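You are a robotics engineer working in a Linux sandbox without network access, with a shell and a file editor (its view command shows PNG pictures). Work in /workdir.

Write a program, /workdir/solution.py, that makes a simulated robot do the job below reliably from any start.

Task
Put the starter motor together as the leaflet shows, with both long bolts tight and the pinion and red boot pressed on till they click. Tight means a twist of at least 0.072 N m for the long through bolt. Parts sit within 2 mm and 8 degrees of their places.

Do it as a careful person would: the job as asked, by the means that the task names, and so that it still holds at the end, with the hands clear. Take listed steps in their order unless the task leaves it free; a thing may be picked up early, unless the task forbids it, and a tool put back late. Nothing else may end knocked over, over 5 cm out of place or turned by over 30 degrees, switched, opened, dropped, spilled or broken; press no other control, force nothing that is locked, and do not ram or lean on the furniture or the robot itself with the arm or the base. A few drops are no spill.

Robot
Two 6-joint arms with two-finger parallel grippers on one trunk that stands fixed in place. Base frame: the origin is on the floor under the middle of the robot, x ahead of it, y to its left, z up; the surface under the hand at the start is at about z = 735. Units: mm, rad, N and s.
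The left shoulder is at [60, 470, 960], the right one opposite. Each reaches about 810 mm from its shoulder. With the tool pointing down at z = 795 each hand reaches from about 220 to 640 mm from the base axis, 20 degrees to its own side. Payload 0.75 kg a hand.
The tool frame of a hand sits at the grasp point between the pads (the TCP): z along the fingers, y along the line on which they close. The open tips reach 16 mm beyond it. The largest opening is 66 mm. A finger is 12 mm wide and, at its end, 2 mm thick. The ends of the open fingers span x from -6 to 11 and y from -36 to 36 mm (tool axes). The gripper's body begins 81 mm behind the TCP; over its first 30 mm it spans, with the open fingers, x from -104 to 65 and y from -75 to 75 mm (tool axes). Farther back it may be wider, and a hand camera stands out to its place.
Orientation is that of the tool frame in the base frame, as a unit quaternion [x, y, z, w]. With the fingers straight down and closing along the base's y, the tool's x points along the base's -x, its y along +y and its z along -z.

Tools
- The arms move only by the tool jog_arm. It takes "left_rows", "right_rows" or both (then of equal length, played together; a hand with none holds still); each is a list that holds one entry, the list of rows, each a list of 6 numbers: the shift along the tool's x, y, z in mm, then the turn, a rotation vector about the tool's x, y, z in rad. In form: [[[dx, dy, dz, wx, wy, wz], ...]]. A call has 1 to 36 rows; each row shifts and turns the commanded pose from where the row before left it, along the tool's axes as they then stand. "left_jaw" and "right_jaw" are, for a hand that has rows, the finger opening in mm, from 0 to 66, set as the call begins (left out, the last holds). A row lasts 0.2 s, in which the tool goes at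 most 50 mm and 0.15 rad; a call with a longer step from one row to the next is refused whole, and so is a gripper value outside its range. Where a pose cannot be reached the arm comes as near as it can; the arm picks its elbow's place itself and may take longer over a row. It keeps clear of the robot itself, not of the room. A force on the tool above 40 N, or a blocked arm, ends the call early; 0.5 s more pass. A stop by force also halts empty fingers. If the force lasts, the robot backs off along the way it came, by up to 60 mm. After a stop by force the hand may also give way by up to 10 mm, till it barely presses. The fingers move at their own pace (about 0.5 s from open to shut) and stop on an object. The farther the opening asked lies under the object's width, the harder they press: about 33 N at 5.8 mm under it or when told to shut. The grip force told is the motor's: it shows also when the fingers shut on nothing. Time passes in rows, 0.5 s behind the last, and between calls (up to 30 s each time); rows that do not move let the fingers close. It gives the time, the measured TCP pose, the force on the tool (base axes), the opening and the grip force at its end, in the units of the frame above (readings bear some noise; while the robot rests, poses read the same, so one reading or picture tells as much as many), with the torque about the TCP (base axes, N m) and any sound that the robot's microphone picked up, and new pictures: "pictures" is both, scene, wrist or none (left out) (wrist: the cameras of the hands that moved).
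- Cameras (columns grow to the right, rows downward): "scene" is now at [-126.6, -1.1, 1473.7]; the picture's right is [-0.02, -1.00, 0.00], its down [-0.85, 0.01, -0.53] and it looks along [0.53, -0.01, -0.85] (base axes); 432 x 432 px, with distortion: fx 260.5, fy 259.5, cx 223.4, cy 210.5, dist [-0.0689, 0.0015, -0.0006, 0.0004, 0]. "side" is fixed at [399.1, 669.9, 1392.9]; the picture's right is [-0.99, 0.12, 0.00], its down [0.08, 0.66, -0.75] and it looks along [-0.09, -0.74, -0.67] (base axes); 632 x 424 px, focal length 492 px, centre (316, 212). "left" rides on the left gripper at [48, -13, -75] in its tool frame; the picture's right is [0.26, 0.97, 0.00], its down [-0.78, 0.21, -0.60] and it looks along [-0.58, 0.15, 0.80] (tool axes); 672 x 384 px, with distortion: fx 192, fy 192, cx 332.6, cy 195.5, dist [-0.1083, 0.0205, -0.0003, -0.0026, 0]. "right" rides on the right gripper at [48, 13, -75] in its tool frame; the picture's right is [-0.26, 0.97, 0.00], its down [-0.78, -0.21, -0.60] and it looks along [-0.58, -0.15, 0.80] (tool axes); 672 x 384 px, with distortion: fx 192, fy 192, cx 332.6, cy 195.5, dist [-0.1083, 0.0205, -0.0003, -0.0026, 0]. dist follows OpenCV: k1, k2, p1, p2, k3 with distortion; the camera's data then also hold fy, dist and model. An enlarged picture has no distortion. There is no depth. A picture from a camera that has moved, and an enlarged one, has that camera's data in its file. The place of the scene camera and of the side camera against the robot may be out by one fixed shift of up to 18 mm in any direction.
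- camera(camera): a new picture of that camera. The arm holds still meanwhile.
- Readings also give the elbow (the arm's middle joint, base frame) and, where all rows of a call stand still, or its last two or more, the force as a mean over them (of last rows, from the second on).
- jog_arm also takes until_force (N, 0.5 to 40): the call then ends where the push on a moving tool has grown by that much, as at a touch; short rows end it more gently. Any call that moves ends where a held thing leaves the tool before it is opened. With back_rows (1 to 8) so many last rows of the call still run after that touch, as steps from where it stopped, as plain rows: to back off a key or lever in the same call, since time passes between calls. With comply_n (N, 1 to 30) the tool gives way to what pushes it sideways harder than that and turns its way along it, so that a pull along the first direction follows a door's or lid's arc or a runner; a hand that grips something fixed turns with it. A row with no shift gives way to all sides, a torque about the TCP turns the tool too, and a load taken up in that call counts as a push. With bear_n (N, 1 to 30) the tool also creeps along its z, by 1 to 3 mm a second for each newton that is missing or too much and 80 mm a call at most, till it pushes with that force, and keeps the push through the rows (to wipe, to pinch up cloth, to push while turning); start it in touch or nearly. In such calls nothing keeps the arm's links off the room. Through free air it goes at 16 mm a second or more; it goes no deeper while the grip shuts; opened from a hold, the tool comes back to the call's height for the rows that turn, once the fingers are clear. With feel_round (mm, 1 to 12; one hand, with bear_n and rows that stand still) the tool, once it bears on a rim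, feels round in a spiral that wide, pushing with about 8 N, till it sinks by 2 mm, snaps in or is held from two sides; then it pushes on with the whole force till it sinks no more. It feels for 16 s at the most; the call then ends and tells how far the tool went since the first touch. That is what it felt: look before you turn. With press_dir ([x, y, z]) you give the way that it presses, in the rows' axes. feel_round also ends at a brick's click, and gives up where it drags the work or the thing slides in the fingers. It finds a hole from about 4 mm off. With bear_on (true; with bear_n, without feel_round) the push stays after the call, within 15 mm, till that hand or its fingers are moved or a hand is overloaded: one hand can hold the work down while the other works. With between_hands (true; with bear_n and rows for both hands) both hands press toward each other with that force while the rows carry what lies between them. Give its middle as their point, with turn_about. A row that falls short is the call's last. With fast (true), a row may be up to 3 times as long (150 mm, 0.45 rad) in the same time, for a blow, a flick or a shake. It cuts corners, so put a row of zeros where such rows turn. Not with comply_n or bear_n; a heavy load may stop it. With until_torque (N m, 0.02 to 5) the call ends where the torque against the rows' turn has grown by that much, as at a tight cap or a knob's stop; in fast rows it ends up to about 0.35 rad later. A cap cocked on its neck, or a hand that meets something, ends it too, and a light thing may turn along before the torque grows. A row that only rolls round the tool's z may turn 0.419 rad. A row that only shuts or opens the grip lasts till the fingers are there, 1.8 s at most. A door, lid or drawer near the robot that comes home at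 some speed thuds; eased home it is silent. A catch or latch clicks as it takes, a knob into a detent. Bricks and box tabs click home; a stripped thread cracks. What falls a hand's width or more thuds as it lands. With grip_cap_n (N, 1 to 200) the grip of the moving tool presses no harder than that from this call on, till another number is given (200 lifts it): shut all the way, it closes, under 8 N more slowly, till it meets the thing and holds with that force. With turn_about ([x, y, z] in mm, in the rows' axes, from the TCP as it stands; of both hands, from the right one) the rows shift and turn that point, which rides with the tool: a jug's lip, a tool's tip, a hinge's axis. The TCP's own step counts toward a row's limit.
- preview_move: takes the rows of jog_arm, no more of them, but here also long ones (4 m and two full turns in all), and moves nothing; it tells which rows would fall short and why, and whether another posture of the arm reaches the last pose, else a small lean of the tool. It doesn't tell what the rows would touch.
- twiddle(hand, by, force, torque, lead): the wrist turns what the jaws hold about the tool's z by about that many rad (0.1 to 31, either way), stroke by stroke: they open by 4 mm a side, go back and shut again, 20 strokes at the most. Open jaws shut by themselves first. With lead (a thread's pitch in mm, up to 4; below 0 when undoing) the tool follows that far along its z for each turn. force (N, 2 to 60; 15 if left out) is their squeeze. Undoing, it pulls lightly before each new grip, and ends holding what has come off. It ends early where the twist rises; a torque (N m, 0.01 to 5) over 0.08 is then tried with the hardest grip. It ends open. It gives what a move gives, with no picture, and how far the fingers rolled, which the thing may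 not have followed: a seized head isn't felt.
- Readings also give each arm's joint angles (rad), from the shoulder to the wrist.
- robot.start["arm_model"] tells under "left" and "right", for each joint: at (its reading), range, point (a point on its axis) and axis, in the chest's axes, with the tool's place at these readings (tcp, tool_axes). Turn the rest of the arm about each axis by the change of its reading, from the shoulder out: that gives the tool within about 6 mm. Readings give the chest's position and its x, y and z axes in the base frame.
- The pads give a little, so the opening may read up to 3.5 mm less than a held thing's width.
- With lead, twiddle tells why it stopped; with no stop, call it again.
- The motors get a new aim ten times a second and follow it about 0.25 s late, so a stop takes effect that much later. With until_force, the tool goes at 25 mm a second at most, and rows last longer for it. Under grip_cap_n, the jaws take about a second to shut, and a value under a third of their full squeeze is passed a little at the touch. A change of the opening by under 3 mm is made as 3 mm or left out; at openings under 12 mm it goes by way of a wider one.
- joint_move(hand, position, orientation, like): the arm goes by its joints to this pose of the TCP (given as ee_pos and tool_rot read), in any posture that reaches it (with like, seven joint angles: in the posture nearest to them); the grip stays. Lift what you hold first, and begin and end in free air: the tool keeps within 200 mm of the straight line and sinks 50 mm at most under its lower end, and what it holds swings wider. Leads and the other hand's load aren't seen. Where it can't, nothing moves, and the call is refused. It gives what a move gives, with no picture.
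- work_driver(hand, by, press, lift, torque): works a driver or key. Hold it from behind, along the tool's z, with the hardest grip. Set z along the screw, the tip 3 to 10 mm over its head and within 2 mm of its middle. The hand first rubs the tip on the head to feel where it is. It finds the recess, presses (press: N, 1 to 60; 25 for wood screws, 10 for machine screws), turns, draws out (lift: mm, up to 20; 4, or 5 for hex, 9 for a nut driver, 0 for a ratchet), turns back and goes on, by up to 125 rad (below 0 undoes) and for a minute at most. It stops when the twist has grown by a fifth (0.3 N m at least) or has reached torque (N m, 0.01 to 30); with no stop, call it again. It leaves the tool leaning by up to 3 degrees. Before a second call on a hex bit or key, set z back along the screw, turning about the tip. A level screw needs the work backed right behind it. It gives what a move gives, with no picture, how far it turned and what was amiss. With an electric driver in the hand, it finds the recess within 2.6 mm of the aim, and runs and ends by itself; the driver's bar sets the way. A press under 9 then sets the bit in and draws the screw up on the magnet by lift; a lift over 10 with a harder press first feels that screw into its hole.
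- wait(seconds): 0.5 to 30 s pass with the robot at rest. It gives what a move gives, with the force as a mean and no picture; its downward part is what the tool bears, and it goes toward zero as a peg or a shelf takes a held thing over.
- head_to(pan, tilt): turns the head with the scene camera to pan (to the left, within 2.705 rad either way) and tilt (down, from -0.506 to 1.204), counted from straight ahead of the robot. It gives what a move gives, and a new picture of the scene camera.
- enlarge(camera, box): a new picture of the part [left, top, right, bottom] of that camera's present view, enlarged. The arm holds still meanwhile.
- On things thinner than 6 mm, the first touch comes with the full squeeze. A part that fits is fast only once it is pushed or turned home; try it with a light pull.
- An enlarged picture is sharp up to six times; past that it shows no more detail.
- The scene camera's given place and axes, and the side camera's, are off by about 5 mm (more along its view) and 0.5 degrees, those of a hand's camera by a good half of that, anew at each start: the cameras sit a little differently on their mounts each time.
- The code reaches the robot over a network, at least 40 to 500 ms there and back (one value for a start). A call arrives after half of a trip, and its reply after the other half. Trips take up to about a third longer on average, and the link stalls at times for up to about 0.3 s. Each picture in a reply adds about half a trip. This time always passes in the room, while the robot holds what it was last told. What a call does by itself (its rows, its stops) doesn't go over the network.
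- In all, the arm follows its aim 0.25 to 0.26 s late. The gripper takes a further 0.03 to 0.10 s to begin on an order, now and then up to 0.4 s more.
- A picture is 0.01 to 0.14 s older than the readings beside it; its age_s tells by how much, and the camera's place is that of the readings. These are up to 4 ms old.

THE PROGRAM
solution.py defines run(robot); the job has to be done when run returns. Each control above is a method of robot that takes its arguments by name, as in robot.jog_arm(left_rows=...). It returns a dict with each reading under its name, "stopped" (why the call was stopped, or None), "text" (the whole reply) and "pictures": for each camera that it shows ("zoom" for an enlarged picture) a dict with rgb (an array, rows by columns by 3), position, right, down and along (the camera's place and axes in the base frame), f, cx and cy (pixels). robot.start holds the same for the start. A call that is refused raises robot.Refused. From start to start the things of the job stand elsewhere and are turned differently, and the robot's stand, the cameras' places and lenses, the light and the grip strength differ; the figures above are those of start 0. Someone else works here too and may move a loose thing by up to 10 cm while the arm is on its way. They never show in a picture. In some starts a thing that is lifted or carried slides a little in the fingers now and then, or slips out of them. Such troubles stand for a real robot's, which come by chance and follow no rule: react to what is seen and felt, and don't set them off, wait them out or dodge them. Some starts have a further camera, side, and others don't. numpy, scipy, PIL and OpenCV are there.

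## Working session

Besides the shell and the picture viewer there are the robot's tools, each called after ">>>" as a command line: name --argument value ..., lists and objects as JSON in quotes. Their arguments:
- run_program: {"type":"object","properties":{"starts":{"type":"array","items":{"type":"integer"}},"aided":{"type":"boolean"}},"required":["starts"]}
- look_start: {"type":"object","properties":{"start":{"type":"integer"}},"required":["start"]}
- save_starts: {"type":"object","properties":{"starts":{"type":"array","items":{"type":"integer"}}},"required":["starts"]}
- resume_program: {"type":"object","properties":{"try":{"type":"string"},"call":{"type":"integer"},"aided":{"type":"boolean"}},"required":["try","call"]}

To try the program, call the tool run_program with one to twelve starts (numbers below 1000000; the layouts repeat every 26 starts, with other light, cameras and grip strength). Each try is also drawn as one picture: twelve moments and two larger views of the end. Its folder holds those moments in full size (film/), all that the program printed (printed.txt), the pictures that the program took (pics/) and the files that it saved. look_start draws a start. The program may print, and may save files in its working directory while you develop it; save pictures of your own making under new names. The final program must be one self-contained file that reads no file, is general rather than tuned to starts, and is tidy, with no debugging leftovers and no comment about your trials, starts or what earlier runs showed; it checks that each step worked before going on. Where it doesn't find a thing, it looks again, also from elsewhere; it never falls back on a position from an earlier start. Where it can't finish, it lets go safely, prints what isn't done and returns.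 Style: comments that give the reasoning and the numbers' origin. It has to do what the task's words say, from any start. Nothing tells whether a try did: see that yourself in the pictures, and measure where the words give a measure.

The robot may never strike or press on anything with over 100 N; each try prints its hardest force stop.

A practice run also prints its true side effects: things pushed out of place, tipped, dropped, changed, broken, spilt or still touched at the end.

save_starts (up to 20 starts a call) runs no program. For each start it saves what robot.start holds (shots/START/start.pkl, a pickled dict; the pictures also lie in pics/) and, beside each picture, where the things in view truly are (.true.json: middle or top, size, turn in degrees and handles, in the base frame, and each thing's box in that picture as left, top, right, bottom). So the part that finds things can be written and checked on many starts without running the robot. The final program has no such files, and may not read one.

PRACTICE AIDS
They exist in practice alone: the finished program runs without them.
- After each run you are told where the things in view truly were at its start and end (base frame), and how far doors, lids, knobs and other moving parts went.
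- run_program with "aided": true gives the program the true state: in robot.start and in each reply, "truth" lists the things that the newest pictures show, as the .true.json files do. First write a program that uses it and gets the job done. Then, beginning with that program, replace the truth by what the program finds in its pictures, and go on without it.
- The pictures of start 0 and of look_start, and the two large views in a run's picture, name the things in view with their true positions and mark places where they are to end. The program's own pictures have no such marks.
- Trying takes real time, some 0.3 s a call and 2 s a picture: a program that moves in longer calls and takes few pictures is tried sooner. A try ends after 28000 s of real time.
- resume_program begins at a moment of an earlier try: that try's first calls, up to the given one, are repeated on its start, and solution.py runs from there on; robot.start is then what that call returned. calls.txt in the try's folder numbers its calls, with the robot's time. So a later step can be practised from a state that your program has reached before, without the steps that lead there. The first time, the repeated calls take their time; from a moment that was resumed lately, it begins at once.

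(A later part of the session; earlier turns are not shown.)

```bash
cd /workdir && cat src/f_parts.py src/g_room.py src/d_hand.py dev/f4.py
```

```text
# ---------------------------------------------------------------------------
# The parts, measured on enlarged pictures. Each model stands on z = 0 the way
# up that it goes into the motor, whose axis is the bracket's z.
# ---------------------------------------------------------------------------

ENDS = "ends"


class Kind:
    """solids: the shape. paints: its colours, the most telling first. grips: (point between the
    fingertips, width, direction in which the fingers close: an angle about z, None for any, or
    ENDS for along z). fold: how many turns about z look alike (0: any)."""

    def __init__(self, name, solids, paints, grips=(), fold=0):
        self.name, self.solids, self.paints, self.grips, self.fold = name, solids, paints, grips, fold
        self.cloud = surface(solids)
        self.height = self.cloud[:, 2].max()
        self.radius = np.hypot(self.cloud[:, 0], self.cloud[:, 1]).max()
        self.middle = Z * self.height / 2
        self.outline = self.cloud[ConvexHull(self.cloud).vertices]
        self.size = max(self.radius, self.height / 2)
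        self.topples = self.height > self.radius


def standing_poses(kind):
    return [spin(yaw * DEG) for yaw in (np.arange(0, 360 / kind.fold, 14) if kind.fold else [0])]


def rest_poses(kind):
    """The turns in which a kind can rest on a flat top."""
    poses = standing_poses(kind)
    if kind.topples:
        if kind is not HOUSING:  # which is alike at both ends
            poses += [pose(axes=rot(X * math.pi)) @ R for R in poses]
        poses += [spin(yaw * DEG) @ pose(axes=rot(Y * 90 * DEG)) @ spin(roll * DEG)
                  for yaw in range(0, 360, 18 if kind.size < 30 else 9) for roll in ((0, 90) if kind.fold == 2 else (0,))]
    return poses


def turned(outline, angle):
    return np.array(outline) @ rot(Z * angle)[:2, :2].T


def only_lines(hull, wanted):
    hull.lines, hull.creases = [line for line in hull.lines if wanted(line)], []
    return hull


# Colours against the board's wood, which takes out the light: log of red over green,
# of green over blue, and of brightness; then how far hue and brightness vary with shading.
WOOD, BENCH = (0, 0, -0.1, 0.08, 0.45), (-0.34, -0.43, -0.4, 0.08, 0.45)
PAPER, SILVER, STEEL = (-0.16, -0.27, 0.45, 0.08, 0.25), (-0.16, -0.27, 0.1, 0.06, 0.5), (-0.16, -0.27, -0.5, 0.07, 0.6)
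BLACK, BROWN, COPPER = (-0.1, -0.2, -1.3, 0.2, 0.35), (0.2, -0.08, -0.3, 0.07, 0.4), (0.45, 0.1, -0.2, 0.15, 0.5)
RED, ORANGE = (0.75, -0.22, -0.4, 0.2, 0.5), (0.6, -0.03, -0.3, 0.17, 0.5)
BRASS, DARK_BRASS = (0.03, 0.36, -0.1, 0.12, 0.4), (0.3, 0.8, -0.8, 0.25, 0.6)

EAR = 34.0  # from the motor's axis to each bolt, along the bracket's y
STUD = -40.0  # the terminal stud, along the bracket's x
BOX = 14.7  # the middle of each brush box, along the holder's y

BRACKET = Kind("end bracket", [
    Lathe([(4.4, 0, 0), (30, 0, 0), (30, 10.1), (25.1, 10.1, 0), (25.1, 16.6), (24.2, 17.4), (23.05, 17.4),
           (23.05, 6.8, 0), (13.7, 6.8, 0), (13.7, 12), (11.85, 12), (11.3, 11.3), (11.3, 7.5, 0), (4.95, 7.5),
           (4.4, 6.8)]),
    Lathe([(0, 6.8, 0), (6.95, 6.8), (6.95, 10.1), (3, 10.1, 0), (3, 21.5, 0), (2, 22.5), (0, 22.5, 0)], (STUD, 0)),
    only_lines(prism([(25, -17.9), (44.1, -30), (52, -27.9), (52, 27.9), (44.1, 30), (25, 17.9)], 0, 6.45),
               lambda line: line[:, 0].max() > 26 and line[:, 2].max() > 1),
    box(-48, -26, -8, 8, 0, 6.8, False),
    *(Lathe([(2.4, 0, 0), (6.83, 0, 0), (6.83, 10.5), (4.25, 10.5), (2.4, 8.7)], (0, y)) for y in (-EAR, EAR)),
    *(Lathe([(0, 6.8, 0), (1.97, 6.8, 0), (1.97, 17.2, 0), (1.13, 18.5), (0, 18.5, 0)], (x, 0)) for x in (-18, 18)),
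    *(circle(3.27, 6.45, (44.1, y)) for y in (-20, 20))],
    [SILVER], [((0, 0, 12.5), 50.2, None)], fold=1)

BEARING = Kind("bearing", [
    Lathe([(3.97, 0, 0), (10.91, 0), (10.91, 5.95), (10.41, 6.95), (9.27, 6.95), (6.04, 6.95), (4.66, 6.95), (3.97, 6.2)])],
    [RED, SILVER], [((0, 0, 4.1), 22, None)])

HOLDER = Kind("brush holder", [
    Lathe([(11.43, 0), (22.32, 0), (22.32, 2.17), (11.43, 2.17)]),
    *(circle(2.37, 2.17, (x, 0)) for x in (-18, 18)),
    # Each box has a back, a sill, two sides and two lips.
    *(box(-6.37, 6.37, s * y0, s * y1, z0, z1) for s in (-1, 1)
      for y0, y1, z0, z1 in ((20.07, 21.21, 2.17, 9.06), (9.58, 12.09, 2, 2.22))),
    *(box(k * x0, k * 7.6, s * y0, s * y1, 2.17, 9.06) for s in (-1, 1) for k in (-1, 1)
      for x0, y0, y1 in ((6.37, 9.3, 20.53), (5.23, 8.53, 9.3)))],
    [DARK_BRASS, BROWN],
    [((0, 0, 5.5), 42.4, 90 * DEG), ((0, BOX, 5.5), 15.2, 0), ((0, -BOX, 5.5), 15.2, 0)], fold=2)

BRUSH = Kind("brush", [
    Hull([(x * (5.97 - chamfer), y * (4.88 - chamfer), z) for x in (-1, 1) for y in (-1, 1)
          for chamfer, z in ((1.15, 0), (0, 1.85), (0, 12.2))]),
    Lathe([(0, 12.2, 0), (1.59, 12.2, 0), (1.59, 12.84), (0, 12.84, 0)])],
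    [BLACK, STEEL], [((0, 0, 8), 12, 0), ((0, 0, 8), 9.8, 90 * DEG)], fold=2)

ARMATURE = Kind("armature", [
    Lathe([(0, 0, 0), (3, 0, 0), (3.82, 0.85), (3.82, 13.5, 0), (8.15, 14.9), (8.15, 25, 0), (15.1, 27.4, 0),
           (15.1, 30, 0), (17.37, 30), (17.37, 54.5), (15.1, 54.5, 0), (15.1, 57.9), (6, 60.7), (6, 64.2),
           (3.82, 64.2, 0), (3.82, 87.5), (3.05, 87.5, 0), (3.05, 98.6, 0), (2, 99.8), (0, 99.8, 0)])],
    [COPPER, STEEL], [((0, 0, 41), 35, None)])

RING = Kind("seal ring", [
    Lathe([(26.3, 0, 0), (27.9, 0, 0), (28.59, 0.8), (28.59, 2.1), (27.9, 2.9, 0), (26.3, 2.9, 0), (25.6, 2.1),
           (25.6, 0.8)])],
    # Squeezed from outside it gives and slips out, so it is taken by its wall.
    [ORANGE], [((27.1 * math.cos(a), 27.1 * math.sin(a), 0.9), 3, a) for a in np.arange(0, 360, 20) * DEG])

HOUSING = Kind("housing", [
    Lathe([(25.56, 0, 0), (27.15, 0), (27.15, 56), (25.56, 56), (25.56, 42.4, 0), (20.12, 42.4), (18.77, 40.9, 0),
           (18.77, 15.1, 0), (20.12, 13.6, 0), (25.56, 13.6, 0)])],
    [BLACK], [((0, 0, 40), 54.3, None)])

SHIM = Kind("shim", [Lathe([(4.36, 0, 0), (8.99, 0, 0), (8.99, 1.6), (4.36, 1.6)])],
            [BRASS], [((0, 0, -3.8), 18, None)])

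COVER = Kind("nose cover", [
    Lathe([(4.22, 0, 0), (24.1, 0, 0), (24.1, 4.72, 0), (28.44, 4.72), (28.44, 9.25), (12.26, 9.25, 0), (12.26, 21.4),
           (11.66, 22.1), (4.92, 22.1), (4.22, 21.4)]),
    *(Lathe([(2.61, 4.22, 0), (6.91, 4.22), (6.91, 9.9), (3.07, 9.9), (2.61, 9.45)], (0, y)) for y in (-34.15, 34.15))],
    [SILVER], [((0, 0, 12.5), 24.5, None)], fold=2)

BOLT = Kind("through bolt", [
    Lathe([(0, 0, 0), (1.9, 0, 0), (2.54, 0.6), (2.54, 69.8, 0), (4.47, 69.8), (4.47, 72.84), (3.63, 74), (2.86, 74),
           (0, 71, 0)])],
    [SILVER], [((0, 0, 69), 8.9, None)])

PINION = Kind("pinion", [
    Lathe([(3.24, 0, 0), (8.83, 0, 0), (8.83, 10.17, 0), (5.77, 10.17), (5.77, 13.22), (3.94, 13.22), (3.24, 12.6)]),
    *(only_lines(prism(turned([(8.62, -1.99), (10.92, -1.29), (10.92, 1.29), (8.62, 1.99)], k * 40 * DEG), 0, 10.17),
                 lambda line: np.hypot(line[:, 0], line[:, 1]).max() > 10) for k in range(9))],
    [STEEL], [((0, 0, 4), 21.5, None)], fold=9)

BOOT = Kind("boot", [
    Lathe([(0, 12, 0), (3.36, 12, 0), (3.36, 0.97), (4.51, 0), (7.48, 0), (7.48, 12.72), (6.65, 15, 0), (5.2, 16.8, 0),
           (3.26, 18, 0), (0, 18, 0)])],
    [RED], [((0, 0, 7), 15, None), ((0, 0, 9), 18, ENDS)])

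# The parts board, with its top at z = 0: the bolts' block, the armature's stand and the ring's rails.
BOARD_SIZE = 145, 300  # half its depth and width
BOARD = box(-BOARD_SIZE[0], BOARD_SIZE[0], -BOARD_SIZE[1], BOARD_SIZE[1], -10, 0)
FIXTURES = [box(89, 111, -266, -194, 0, 50), box(90, 120, 105, 135, 0, 16),
            box(-58, -2, 239, 243, 0, 8), box(-58, -2, 267, 271, 0, 8)]
BOARD_THICKNESS = 10.0
# Where the board's rails and holes can hold a part's foot.
RESTS = {BEARING: [(-30, 100, 8)], HOLDER: [(-30, 175, 8)], RING: [(-30, 255, 8)], SHIM: [(-30, -95, 8)],
         ARMATURE: [(105, 120, 4)], BOLT: [(100, -205, 0), (100, -255, 0)]}
# The leaflet is an A3 sheet that leans back by 25 degrees; the middle of its foot is the origin.
LEAFLET = Hull([(x, y, z) for x, z in ((-1, 0), (193, 0), (115, 270)) for y in (-215, 215)], False)


# ---------------------------------------------------------------------------
# What lies where, and ways for a hand that keep clear of it
# ---------------------------------------------------------------------------

BENCH_Z = 735.0  # the height given for the work surface; the arms are calibrated to it
BOARD_Z = BENCH_Z + BOARD_THICKNESS
PLATFORM = box(-400, 205, -700, 700, 700, 812, False)  # the robot's own base plate
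STRAY = 170.0  # how far off the board a part is looked for: it may lie beside it, and be moved by 100 mm more
FAR = 30.0  # clearances beyond this are not told apart
MOST_TILT = 58 * DEG  # of a hand that grips something; beyond it the hand's body meets the bench


class Part:
    def __init__(self, kind):
        self.kind = kind
        self.T = None  # its pose, as last seen
        self.in_motor = None  # its pose in the bracket's frame, once it is fitted
        self.mishaps = []  # (arm, tool axes) of the grasps and pushes that went wrong
        self.crept = []  # of a bolt: how far it turned in each stroke since the fingers began to slip

    @property
    def body(self):
        return self.kind.solids, self.T

    @property
    def centre(self):
        return apply(self.T, self.kind.middle)

    def distrust(self, arm, T):
        """A cost for tool poses that are turned within 25 degrees of one that has gone wrong with this arm."""
        return sum(5 * ((T[..., :3, :3] * axes).sum((-1, -2)) > 2.8) for used, axes in self.mishaps if used is arm)


def off_platform(T):
    """How far the body of a hand at T is from the robot's base plate."""
    return PLATFORM.distance(apply(T, np.vstack([hull.corners for hull in PALM]))).min()


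class Room:
    def __init__(self):
        self.bracket = Part(BRACKET)
        self.parts = [self.bracket]
        self.board = None
        self.walls = [PLATFORM]
        self.fixture_cloud = surface(FIXTURES, 3.5)
        self.clutter = np.zeros((0, 3))

    def cloud(self, without=()):
        """Points on everything that stands on the bench."""
        clouds = [apply(p.T, p.kind.cloud) for p in self.parts if p.T is not None and p not in without]
        if self.board is not None:
            clouds.append(apply(self.board, self.fixture_cloud))
        return np.vstack([self.clutter] + clouds)

    def bodies(self, without=(), near=None):
        """What can hide something near this point."""
        return [(FIXTURES, self.board)] + [p.body for p in self.parts if p.T is not None and p not in without
                                           and np.linalg.norm((p.centre - near)[:2]) < 90]

    def floor(self, points):
        """The height of board or bench under each point."""
        local = apply(inv(self.board), points) * [1, 1, 0] - Z
        return np.where(BOARD.distance(local.reshape(-1, 3)) < 0, BOARD_Z, BENCH_Z)

    def admits(self, points):
        """Whether a part can lie at these points: not in the leaflet, which shows the same parts, and not far off the board."""
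        off_board = BOARD.distance(apply(inv(self.board), points) * [1, 1, 0]).min()
        return off_board < STRAY and min(wall.distance(points).min() for wall in self.walls) > -5

    def on_rest(self, kind, T):
        foot = apply(inv(self.board), T[:3, 3])
        return T[2, 2] > 0.95 and any(np.abs(foot - rest).max() < 7 and abs(foot[2] - rest[2]) < 3.5
                                      for rest in RESTS.get(kind, ()))

    def lay(self, kind, R, view, pixel):
        """The pose, turned as R, of a thing that rests with its middle on this line of sight."""
        T = pose(view.at_height(pixel, BOARD_Z + kind.size / 2)[0]) @ R @ pose(-kind.middle)
        for _ in range(3):
            points = apply(T, kind.outline)
            middle = apply(T, kind.middle)
            T = pose(view.at_height(pixel, middle[2] - (points[:, 2] - self.floor(points)).min())[0] - middle) @ T
        return T

    def lies(self, kind, view, pixel):
        """All the ways in which a kind can rest on this line of sight."""
        turns = rest_poses(kind)
        x, y, _ = apply(inv(self.board), view.at_height(pixel, BOARD_Z + kind.size / 2)[0])
        # On the board's edge it may have tipped outward, onto the bench.
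        for beyond, outward in ((abs(x) - BOARD_SIZE[0], X * np.sign(x)), (abs(y) - BOARD_SIZE[1], Y * np.sign(y))):
            if abs(beyond) < kind.radius + 8:
                hinge = np.cross(Z, self.board[:3, :3] @ outward)
                turns += [pose(axes=rot(hinge * tilt * DEG)) @ R for tilt in (18, 38) for R in standing_poses(kind)]
        return [self.lay(kind, R, view, pixel) for R in turns]

    def camera_side(self, T):
        """For tool poses beside the motor: 1 if the camera faces it, -1 if it hangs over the motor, which hides the stud."""
        return (T[..., :3, 0] * unit((T[..., :3, 3] - self.bracket.centre) * [1, 1, 0])).sum(-1)

    def headroom(self, points):
        """The least distance of the points from bench, board and walls."""
        least = min(points[:, 2].min() - BENCH_Z, *(wall.distance(points).min() for wall in self.walls))
        if self.board is not None:
            least = min(least, BOARD.distance(apply(inv(self.board), points)).min())
        return least

    def clearance(self, T, hulls, cloud):
        """The least distance of these solids, carried by the tool at T, from the room and the cloud."""
        least = min(FAR, self.headroom(apply(T, np.vstack([hull.corners for hull in hulls]))))
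        local = apply(inv(T), cloud[np.abs(cloud[:, :2] - T[:2, 3]).max(1) < 220])
        for hull in hulls:
            close = local[local[:, 2] < hull.corners[:, 2].max() + least]
            close = close[((close > hull.corners.min(0) - least) & (close < hull.corners.max(0) + least)).all(1)]
            if len(close):
                least = min(least, hull.distance(close).min())
        return least

    def travel(self, arm, T, margin=14.0, jaw=None):
        """Go to T by the lowest way that keeps the margin: up, across and down."""
        # Only the hand's shape is checked, so the forearm has to stay above it.
        if angle_between(T[:3, 2], -Z) > MOST_TILT + 10 * DEG:
            raise Trouble(f"the {arm.side} hand would have to lie too flat")
        hulls = fingers(max(arm.width, jaw or 0)) + PALM + ([arm.hold.hull] if arm.hold else [])
        cloud = self.cloud()
        if jaw and jaw > arm.width + 2 and self.clearance(arm.tool, fingers(jaw), cloud) < 4:
            self.lift_clear(arm, jaw)
        start = arm.tool
        ends = [self.clearance(P, hulls, cloud) for P in (start, T)]

        def clear(angles, least):
            return all(self.clearance(arm.true_pose(q), hulls, cloud) >= least for q in angles)

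        for rise in (0, 15, 30, 50, 75, 100, 130, 170, 220):
            level = min(start[2, 3], T[2, 3]) + rise
            high = [arm.within_reach(up(level - P[2, 3]) @ P) if level > P[2, 3] + 1 else P for P in (start, T)]
            rising = [] if high[0] is start else arm.line(high[0], pace=22)
            across = arm.sweep(rising[-1] if rising else arm.q, arm.solve(high[1]))
            between = [(a + b) / 2 for a, b in zip(across, across[1:])]
            if clear(across + between, min(margin, *(end + rise / 2 - 1 for end in ends))):
                sinking = [] if high[1] is T else arm.line(T, across[-1], pace=22)
                if clear(rising, min(ends[0], margin) - 2) and clear(sinking, min(ends[1], margin) - 2):
                    return arm.follow(rising + across + sinking, jaw=jaw)
        raise Trouble(f"no clear way for the {arm.side} arm")

    def lift_clear(self, arm, jaw=0):
        """Straight up, till the fingers and what they hold are free of everything, also when opened to `jaw`."""
        hulls, cloud = fingers(max(arm.width, jaw)) + ([arm.hold.hull] if arm.hold else []), self.cloud()
        rise = next((h for h in range(18, 120, 6) if self.clearance(up(h) @ arm.tool, hulls, cloud) > 7), 120)
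        arm.go(arm.within_reach(up(rise) @ arm.tool))

    def viewpoints(self, arm, point, distance, yaws, tilts, roll=0.0, margin=20.0):
        """Tool poses that point the fingers at a place from this far off, the easiest first."""
        away = point - arm.shoulder
        poses = np.array([pose(point, hand_axes(math.atan2(away[1], away[0]) + yaw * DEG, tilt * DEG, roll * DEG))
                          @ pose((-12, 0, -TIP - distance)) for yaw in yaws for tilt in tilts])
        cost = arm.strain(poses) + [(yaw - yaws[0]) ** 2 / 900 + (tilt - tilts[0]) ** 2 / 100
                                    for yaw in yaws for tilt in tilts]
        cloud = self.cloud()
        for i in np.argsort(cost):
            if np.isfinite(cost[i]) and self.clearance(poses[i], fingers(66) + PALM, cloud) >= margin:
                yield cost[i], poses[i]

    def park(self, arm):
        """Off to its own side, out of the other arm's way and the head camera's sight."""
        place = arm.points[SHOULDER] + [260, 40 * np.sign(arm.shoulder[1]), 0]
        if np.linalg.norm(arm.tool[:3, 3] - place) > 40:
            self.travel(arm, pose(place, hand_axes(-0.3 * np.sign(arm.shoulder[1]), 0)), margin=25, jaw=None if arm.hold else 66)


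# ---------------------------------------------------------------------------
# The hand's shape in the tool frame, measured on pictures of it
# ---------------------------------------------------------------------------

TIP = 16.0  # the fingertips' z
TIP_MIDDLE = 3.5  # the x of the middle of their 10 mm edge
# Cross sections of a finger: z, x from and to, y from and to (outward from the tip's inner face).
FINGER_SECTIONS = [(TIP, -1.5, 8.5, -0.12, 1.65), (-4, -8.5, 12.43, 1.84, 10.54), (-26, -17, 17.5, 3.9, 20),
                   (-33, -20, 22, 4.6, 23), (-45, -26, 30, 5.5, 27), (-56, -23, 24, 4, 27), (-78, -21, 21, 3, 26)]
PALM = [box(-25, 23, -77, 77, -110, -77, False),  # the rail that the fingers run on
        box(20, 69, -26, 26, -102, -67, False),  # the camera
        box(-108, -20, -28, 28, -155, -81, False),  # an empty camera mount
        box(-38, 38, -42, 42, -240, -105, False)]  # motors and wrist


@functools.lru_cache(maxsize=64)
def finger_pair(opening):
    solids = []
    for side in (-1, 1):
        for first, last in ((0, 1), (1, 2), (2, 6)):
            corners = [(x, side * (opening / 2 + y), z) for z, x0, x1, y0, y1 in FINGER_SECTIONS[first:last + 1]
                       for x in (x1, x0) for y in (y0, y1)]
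            solids.append(Hull(corners, False))
            if first == 0:
                # The edges near the tip that the hand's camera sees.
                solids[-1].lines = [solids[-1].corners[[a, b]] for a, b in ((0, 2), (0, 1), (2, 6), (1, 5), (0, 4))]
    return solids


def fingers(opening):
    return finger_pair(round(opening, 1))


def hand_axes(yaw, tilt, roll=0.0):
    """Tool axes with the fingers down and the camera looking along yaw; tilt
    leans the fingers toward yaw, roll leans them sideways."""
    return rot(Z * yaw) @ rot(-Y * tilt) @ rot(X * roll) @ np.diag([-1.0, 1.0, -1.0])
exec(open('/workdir/dev/rd.py').read().split("if __name__")[0])
import time
class Fake:
    Refused=RuntimeError
    def __init__(s,start): s.start=start
def job_at(run,s,n):
    d=pickle.load(open('/workdir/runs/%03d_start%d/log.pkl'%(run,s),'rb'))
    n=max(e['n'] for e in d['log'] if 'state' in e and e['n']<=n)
    return resume_job(Fake(d['start']),'%03d_start%d'%(run,s),n)[1]
def show(p): return p and '%s lean %d cost %.1f tilt %.0f'%(p.arm.side,p.grasp.lean,p.cost,math.degrees(math.acos(-(p.target@p.grasp.T)[2,2])))
if __name__=='__main__':
    j=job_at(59,9,147); part=[p for p in j.room.parts if p.kind is BRUSH][0]
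    part.T=nudge(j.course(STEPS[2],0),np.r_[.3,-2.8,4.8,-46.4*DEG,0,0]); print(part.T[:3,3],j.bracket.T[:3,3])
    P=Planner(j.room,j.arms,part); w=j.wish(BRUSH); print('brush',show(P.move(part.T,*w)),show(P.detour(part.centre,*w)))
    j=job_at(59,10,441); part=[p for p in j.room.parts if p.kind is BOLT and p.in_motor is None][0]
    w=j.wish(BOLT); p=Planner(j.room,j.arms,part).move(part.T,*w); print('bolt in block',show(p),(p.target@p.grasp.T)[:3,0])
    part.T=nudge(j.course(STEPS[10],0),np.r_[-1.9,-3.8,.8,-4.5*DEG,3.2*DEG,0])
    P=Planner(j.room,j.arms,part); print('bolt askew',show(P.move(part.T,*w)))
    for yaw in (0,90,180,270):
        part.T=pose((420,-170,749.5))@spin(yaw*DEG)@pose(axes=rot(Y*91.5*DEG))@pose(-BOLT.middle); t=time.time()
        P=Planner(j.room,j.arms,part); print('lying',yaw,show(P.move(part.T,*w)),show(P.detour(part.centre,*w)),'%.0fs'%(time.time()-t))
    import collections; M=collections.defaultdict(list)
    for f in glob.glob('/workdir/runs/05[69]*/log.pkl')+glob.glob('/workdir/runs/047*/log.pkl'):
        for e in pickle.load(open(f,'rb'))['log']:
            if e.get('what')=='inspect' and e['share']>.35 and e['off'][2]<1.8: M[e['kind']].append(np.hypot(*e['off'][:2]))
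    for k,v in M.items(): print(k,np.sort(v)[-4:])
```

```bash
cd /workdir && for s in 220 222 225 229; do echo == $s; python3 dev/rd.py 73 $s | awk '/drop.*bolt/{f=1} f' | cut -c1-220 | head -40; done
```

```text
== 220
882 1691s drop bolt at=[107.6 -190.0 133.6]
883 jog_arm {'right_jaw': 21.8} ['heard: thud']
883 1692s trouble  why=test drop of the through bolt
895 1712s locate bolt 0.38
897 1717s locate bolt 0.71
908 1735s locate bolt 0.37
910 1740s locate bolt 0.38
913 1750s locate bolt 0.38
915 1755s locate bolt 0.55
915 1755s plan bolt cost=12.59 arm=right lean=45
917 1764s pregrasp bolt 0.10
917 1764s trouble  why=the through bolt is not where it was
921 1774s locate bolt 0.54
921 1774s plan bolt cost=11.99 arm=right lean=48
924 1785s pregrasp bolt 0.04
924 1785s trouble  why=the through bolt is not where it was
928 1796s locate bolt 0.56
928 1796s plan bolt cost=18.79 arm=right lean=48
930 1803s pregrasp bolt 0.11
930 1803s trouble  why=the through bolt is not where it was
934 1814s locate bolt 0.58
934 1814s plan bolt cost=18.66 arm=right lean=48
936 1822s pregrasp bolt 0.26
936 1822s trouble  why=the through bolt is not where it was
940 1833s locate bolt 0.56
940 1833s plan bolt cost=23.35 arm=right lean=48
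942 1840s pregrasp bolt 0.06
942 1840s trouble  why=the through bolt is not where it was
946 1850s locate bolt 0.57
946 1850s plan bolt cost=19.08 arm=right lean=48
948 1859s pregrasp bolt 0.26
948 1859s trouble  why=the through bolt is not where it was
950 1863s begin  task=12
952 1870s locate bolt 0.57
952 1870s plan bolt cost=23.41 arm=right lean=48
954 1878s pregrasp bolt 0.03
954 1878s trouble  why=the through bolt is not where it was
958 1888s locate bolt 0.53
958 1888s plan bolt cost=11.78 arm=right lean=42
960 1897s pregrasp bolt 0.03
== 222
649 1172s drop bolt at=[37.3 -16.8 133.7]
650 jog_arm {'right_jaw': 21.8} ['heard: thud']
650 1174s trouble  why=test drop of the through bolt
654 1185s motor brack [0.2 -0.3 0.2|0.4 -0.2 -0.2] 0.61
655 1185s inspect bolt [0.0 0.1 -1.1|-0.1 -0.1 -0.0] free=[-1.8 1.1 66.9|-2.9 1.9 -0.0] free_share=0.30 0.11
657 1191s motor brack [-0.3 0.5 -0.4|-0.0 0.3 -0.2] 0.55
658 1191s inspect bolt [-0.4 -1.5 -1.6|1.0 0.3 -0.0] free=[-0.1 -4.6 -5.8|-3.4 -1.4 -0.0] free_share=0.20 0.15
669 1210s locate bolt 0.38
671 1212s locate bolt 0.38
674 1223s locate bolt 0.57
676 1225s locate bolt 0.57
695 1250s locate bolt 0.42
697 1253s locate bolt 0.40
721 1290s locate bolt 0.32
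723 1294s locate bolt 0.32
739 1323s locate bolt 0.52
739 1323s trouble  why=there is no way to take hold of the through bolt
743 1337s locate bolt 0.53
743 1337s trouble  why=there is no way to take hold of the through bolt
747 1354s locate bolt 0.56
747 1354s trouble  why=there is no way to take hold of the through bolt
751 1370s locate bolt 0.39
753 1376s locate bolt 0.58
753 1376s trouble  why=there is no way to take hold of the through bolt
757 1392s locate bolt 0.56
757 1392s trouble  why=there is no way to take hold of the through bolt
761 1409s locate bolt 0.52
761 1409s trouble  why=there is no way to take hold of the through bolt
763 1421s begin  task=12
765 1424s locate bolt 0.54
765 1424s trouble  why=there is no way to take hold of the through bolt
769 1440s locate bolt 0.54
769 1440s trouble  why=there is no way to take hold of the through bolt
773 1454s locate bolt 0.54
773 1454s trouble  why=there is no way to take hold of the through bolt
777 1468s locate bolt 0.62
777 1468s trouble  why=there is no way to take hold of the through bolt
781 1482s locate bolt 0.50
781 1482s trouble  why=there is no way to take hold of the through bolt
785 1496s locate bolt 0.56
== 225
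730 1250s drop bolt at=[114.4 -215.2 134.7]
731 jog_arm {'right_jaw': 21.8} ['heard: thud, thud']
731 1251s trouble  why=test drop of the through bolt
743 1269s locate bolt 0.47
743 1269s detour bolt cost=28.25 arm=right lean=90
745 1282s pregrasp bolt 0.11
745 1282s trouble  why=the through bolt is not where it was
749 1290s locate bolt 0.55
751 1293s locate bolt 0.51
751 1293s detour bolt cost=36.03 arm=right lean=90
753 1306s pregrasp bolt 0.56
756 1311s grasp bolt [0.4 -0.3 -0.2]
758 1313s shut bolt width=0.00
758 1313s trouble  why=the fingers shut to 0.0 mm on the through bolt
763 1322s locate bolt 0.53
763 1322s detour bolt cost=42.09 arm=right lean=90
765 1338s pregrasp bolt 0.05
765 1338s trouble  why=the through bolt is not where it was
769 1347s locate bolt 0.54
771 1351s locate bolt 0.57
771 1351s detour bolt cost=41.71 arm=right lean=90
773 1369s pregrasp bolt 0.18
773 1369s trouble  why=the through bolt is not where it was
777 1378s locate bolt 0.54
777 1378s detour bolt cost=41.92 arm=right lean=90
779 1395s pregrasp bolt 0.14
779 1395s trouble  why=the through bolt is not where it was
783 1404s locate bolt 0.54
785 1408s locate bolt 0.57
785 1408s detour bolt cost=41.37 arm=right lean=90
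787 1426s pregrasp bolt 0.15
787 1426s trouble  why=the through bolt is not where it was
789 1430s begin  task=12
791 1436s locate bolt 0.54
791 1436s detour bolt cost=42.01 arm=right lean=90
793 1452s pregrasp bolt 0.09
793 1452s trouble  why=the through bolt is not where it was
797 1462s locate bolt 0.54
799 1466s locate bolt 0.58
799 1466s detour bolt cost=41.86 arm=right lean=90
== 229
610 1194s drop bolt at=[70.8 -200.2 133.0]
611 jog_arm {'right_jaw': 21.8} ['heard: thud']
611 1196s trouble  why=test drop of the through bolt
623 1215s locate bolt 0.33
625 1222s locate bolt 0.44
681 1319s locate bolt 0.56
681 1319s trouble  why=there is no way to take hold of the through bolt
685 1336s locate bolt 0.55
685 1336s trouble  why=there is no way to take hold of the through bolt
689 1353s locate bolt 0.56
689 1353s trouble  why=there is no way to take hold of the through bolt
693 1370s locate bolt 0.56
693 1370s trouble  why=there is no way to take hold of the through bolt
697 1388s locate bolt 0.55
697 1388s trouble  why=there is no way to take hold of the through bolt
701 1405s locate bolt 0.55
701 1405s trouble  why=there is no way to take hold of the through bolt
703 1420s begin  task=12
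705 1422s locate bolt 0.55
705 1422s trouble  why=there is no way to take hold of the through bolt
709 1440s locate bolt 0.58
709 1440s trouble  why=there is no way to take hold of the through bolt
713 1457s locate bolt 0.56
713 1457s trouble  why=there is no way to take hold of the through bolt
717 1474s locate bolt 0.58
717 1474s trouble  why=there is no way to take hold of the through bolt
721 1491s locate bolt 0.55
721 1491s trouble  why=there is no way to take hold of the through bolt
725 1508s locate bolt 0.54
725 1508s trouble  why=there is no way to take hold of the through bolt
729 1525s locate bolt 0.55
729 1525s trouble  why=there is no way to take hold of the through bolt
731 1540s begin  task=14
733 1544s locate pinio 0.57
733 1544s plan pinio cost=0.78 arm=right lean=0
735 1550s pregrasp pinio 0.52
741 1561s grasp pinio [0.0 -0.3 0.6]
743 1564s shut pinio width=20.70
745 1566s hold pinio [-0.4 -0.1 -0.0|-0.1 -0.8 -0.4] 0.54
746 1569s drop pinio at=[131.7 -177.1 126.8]
```

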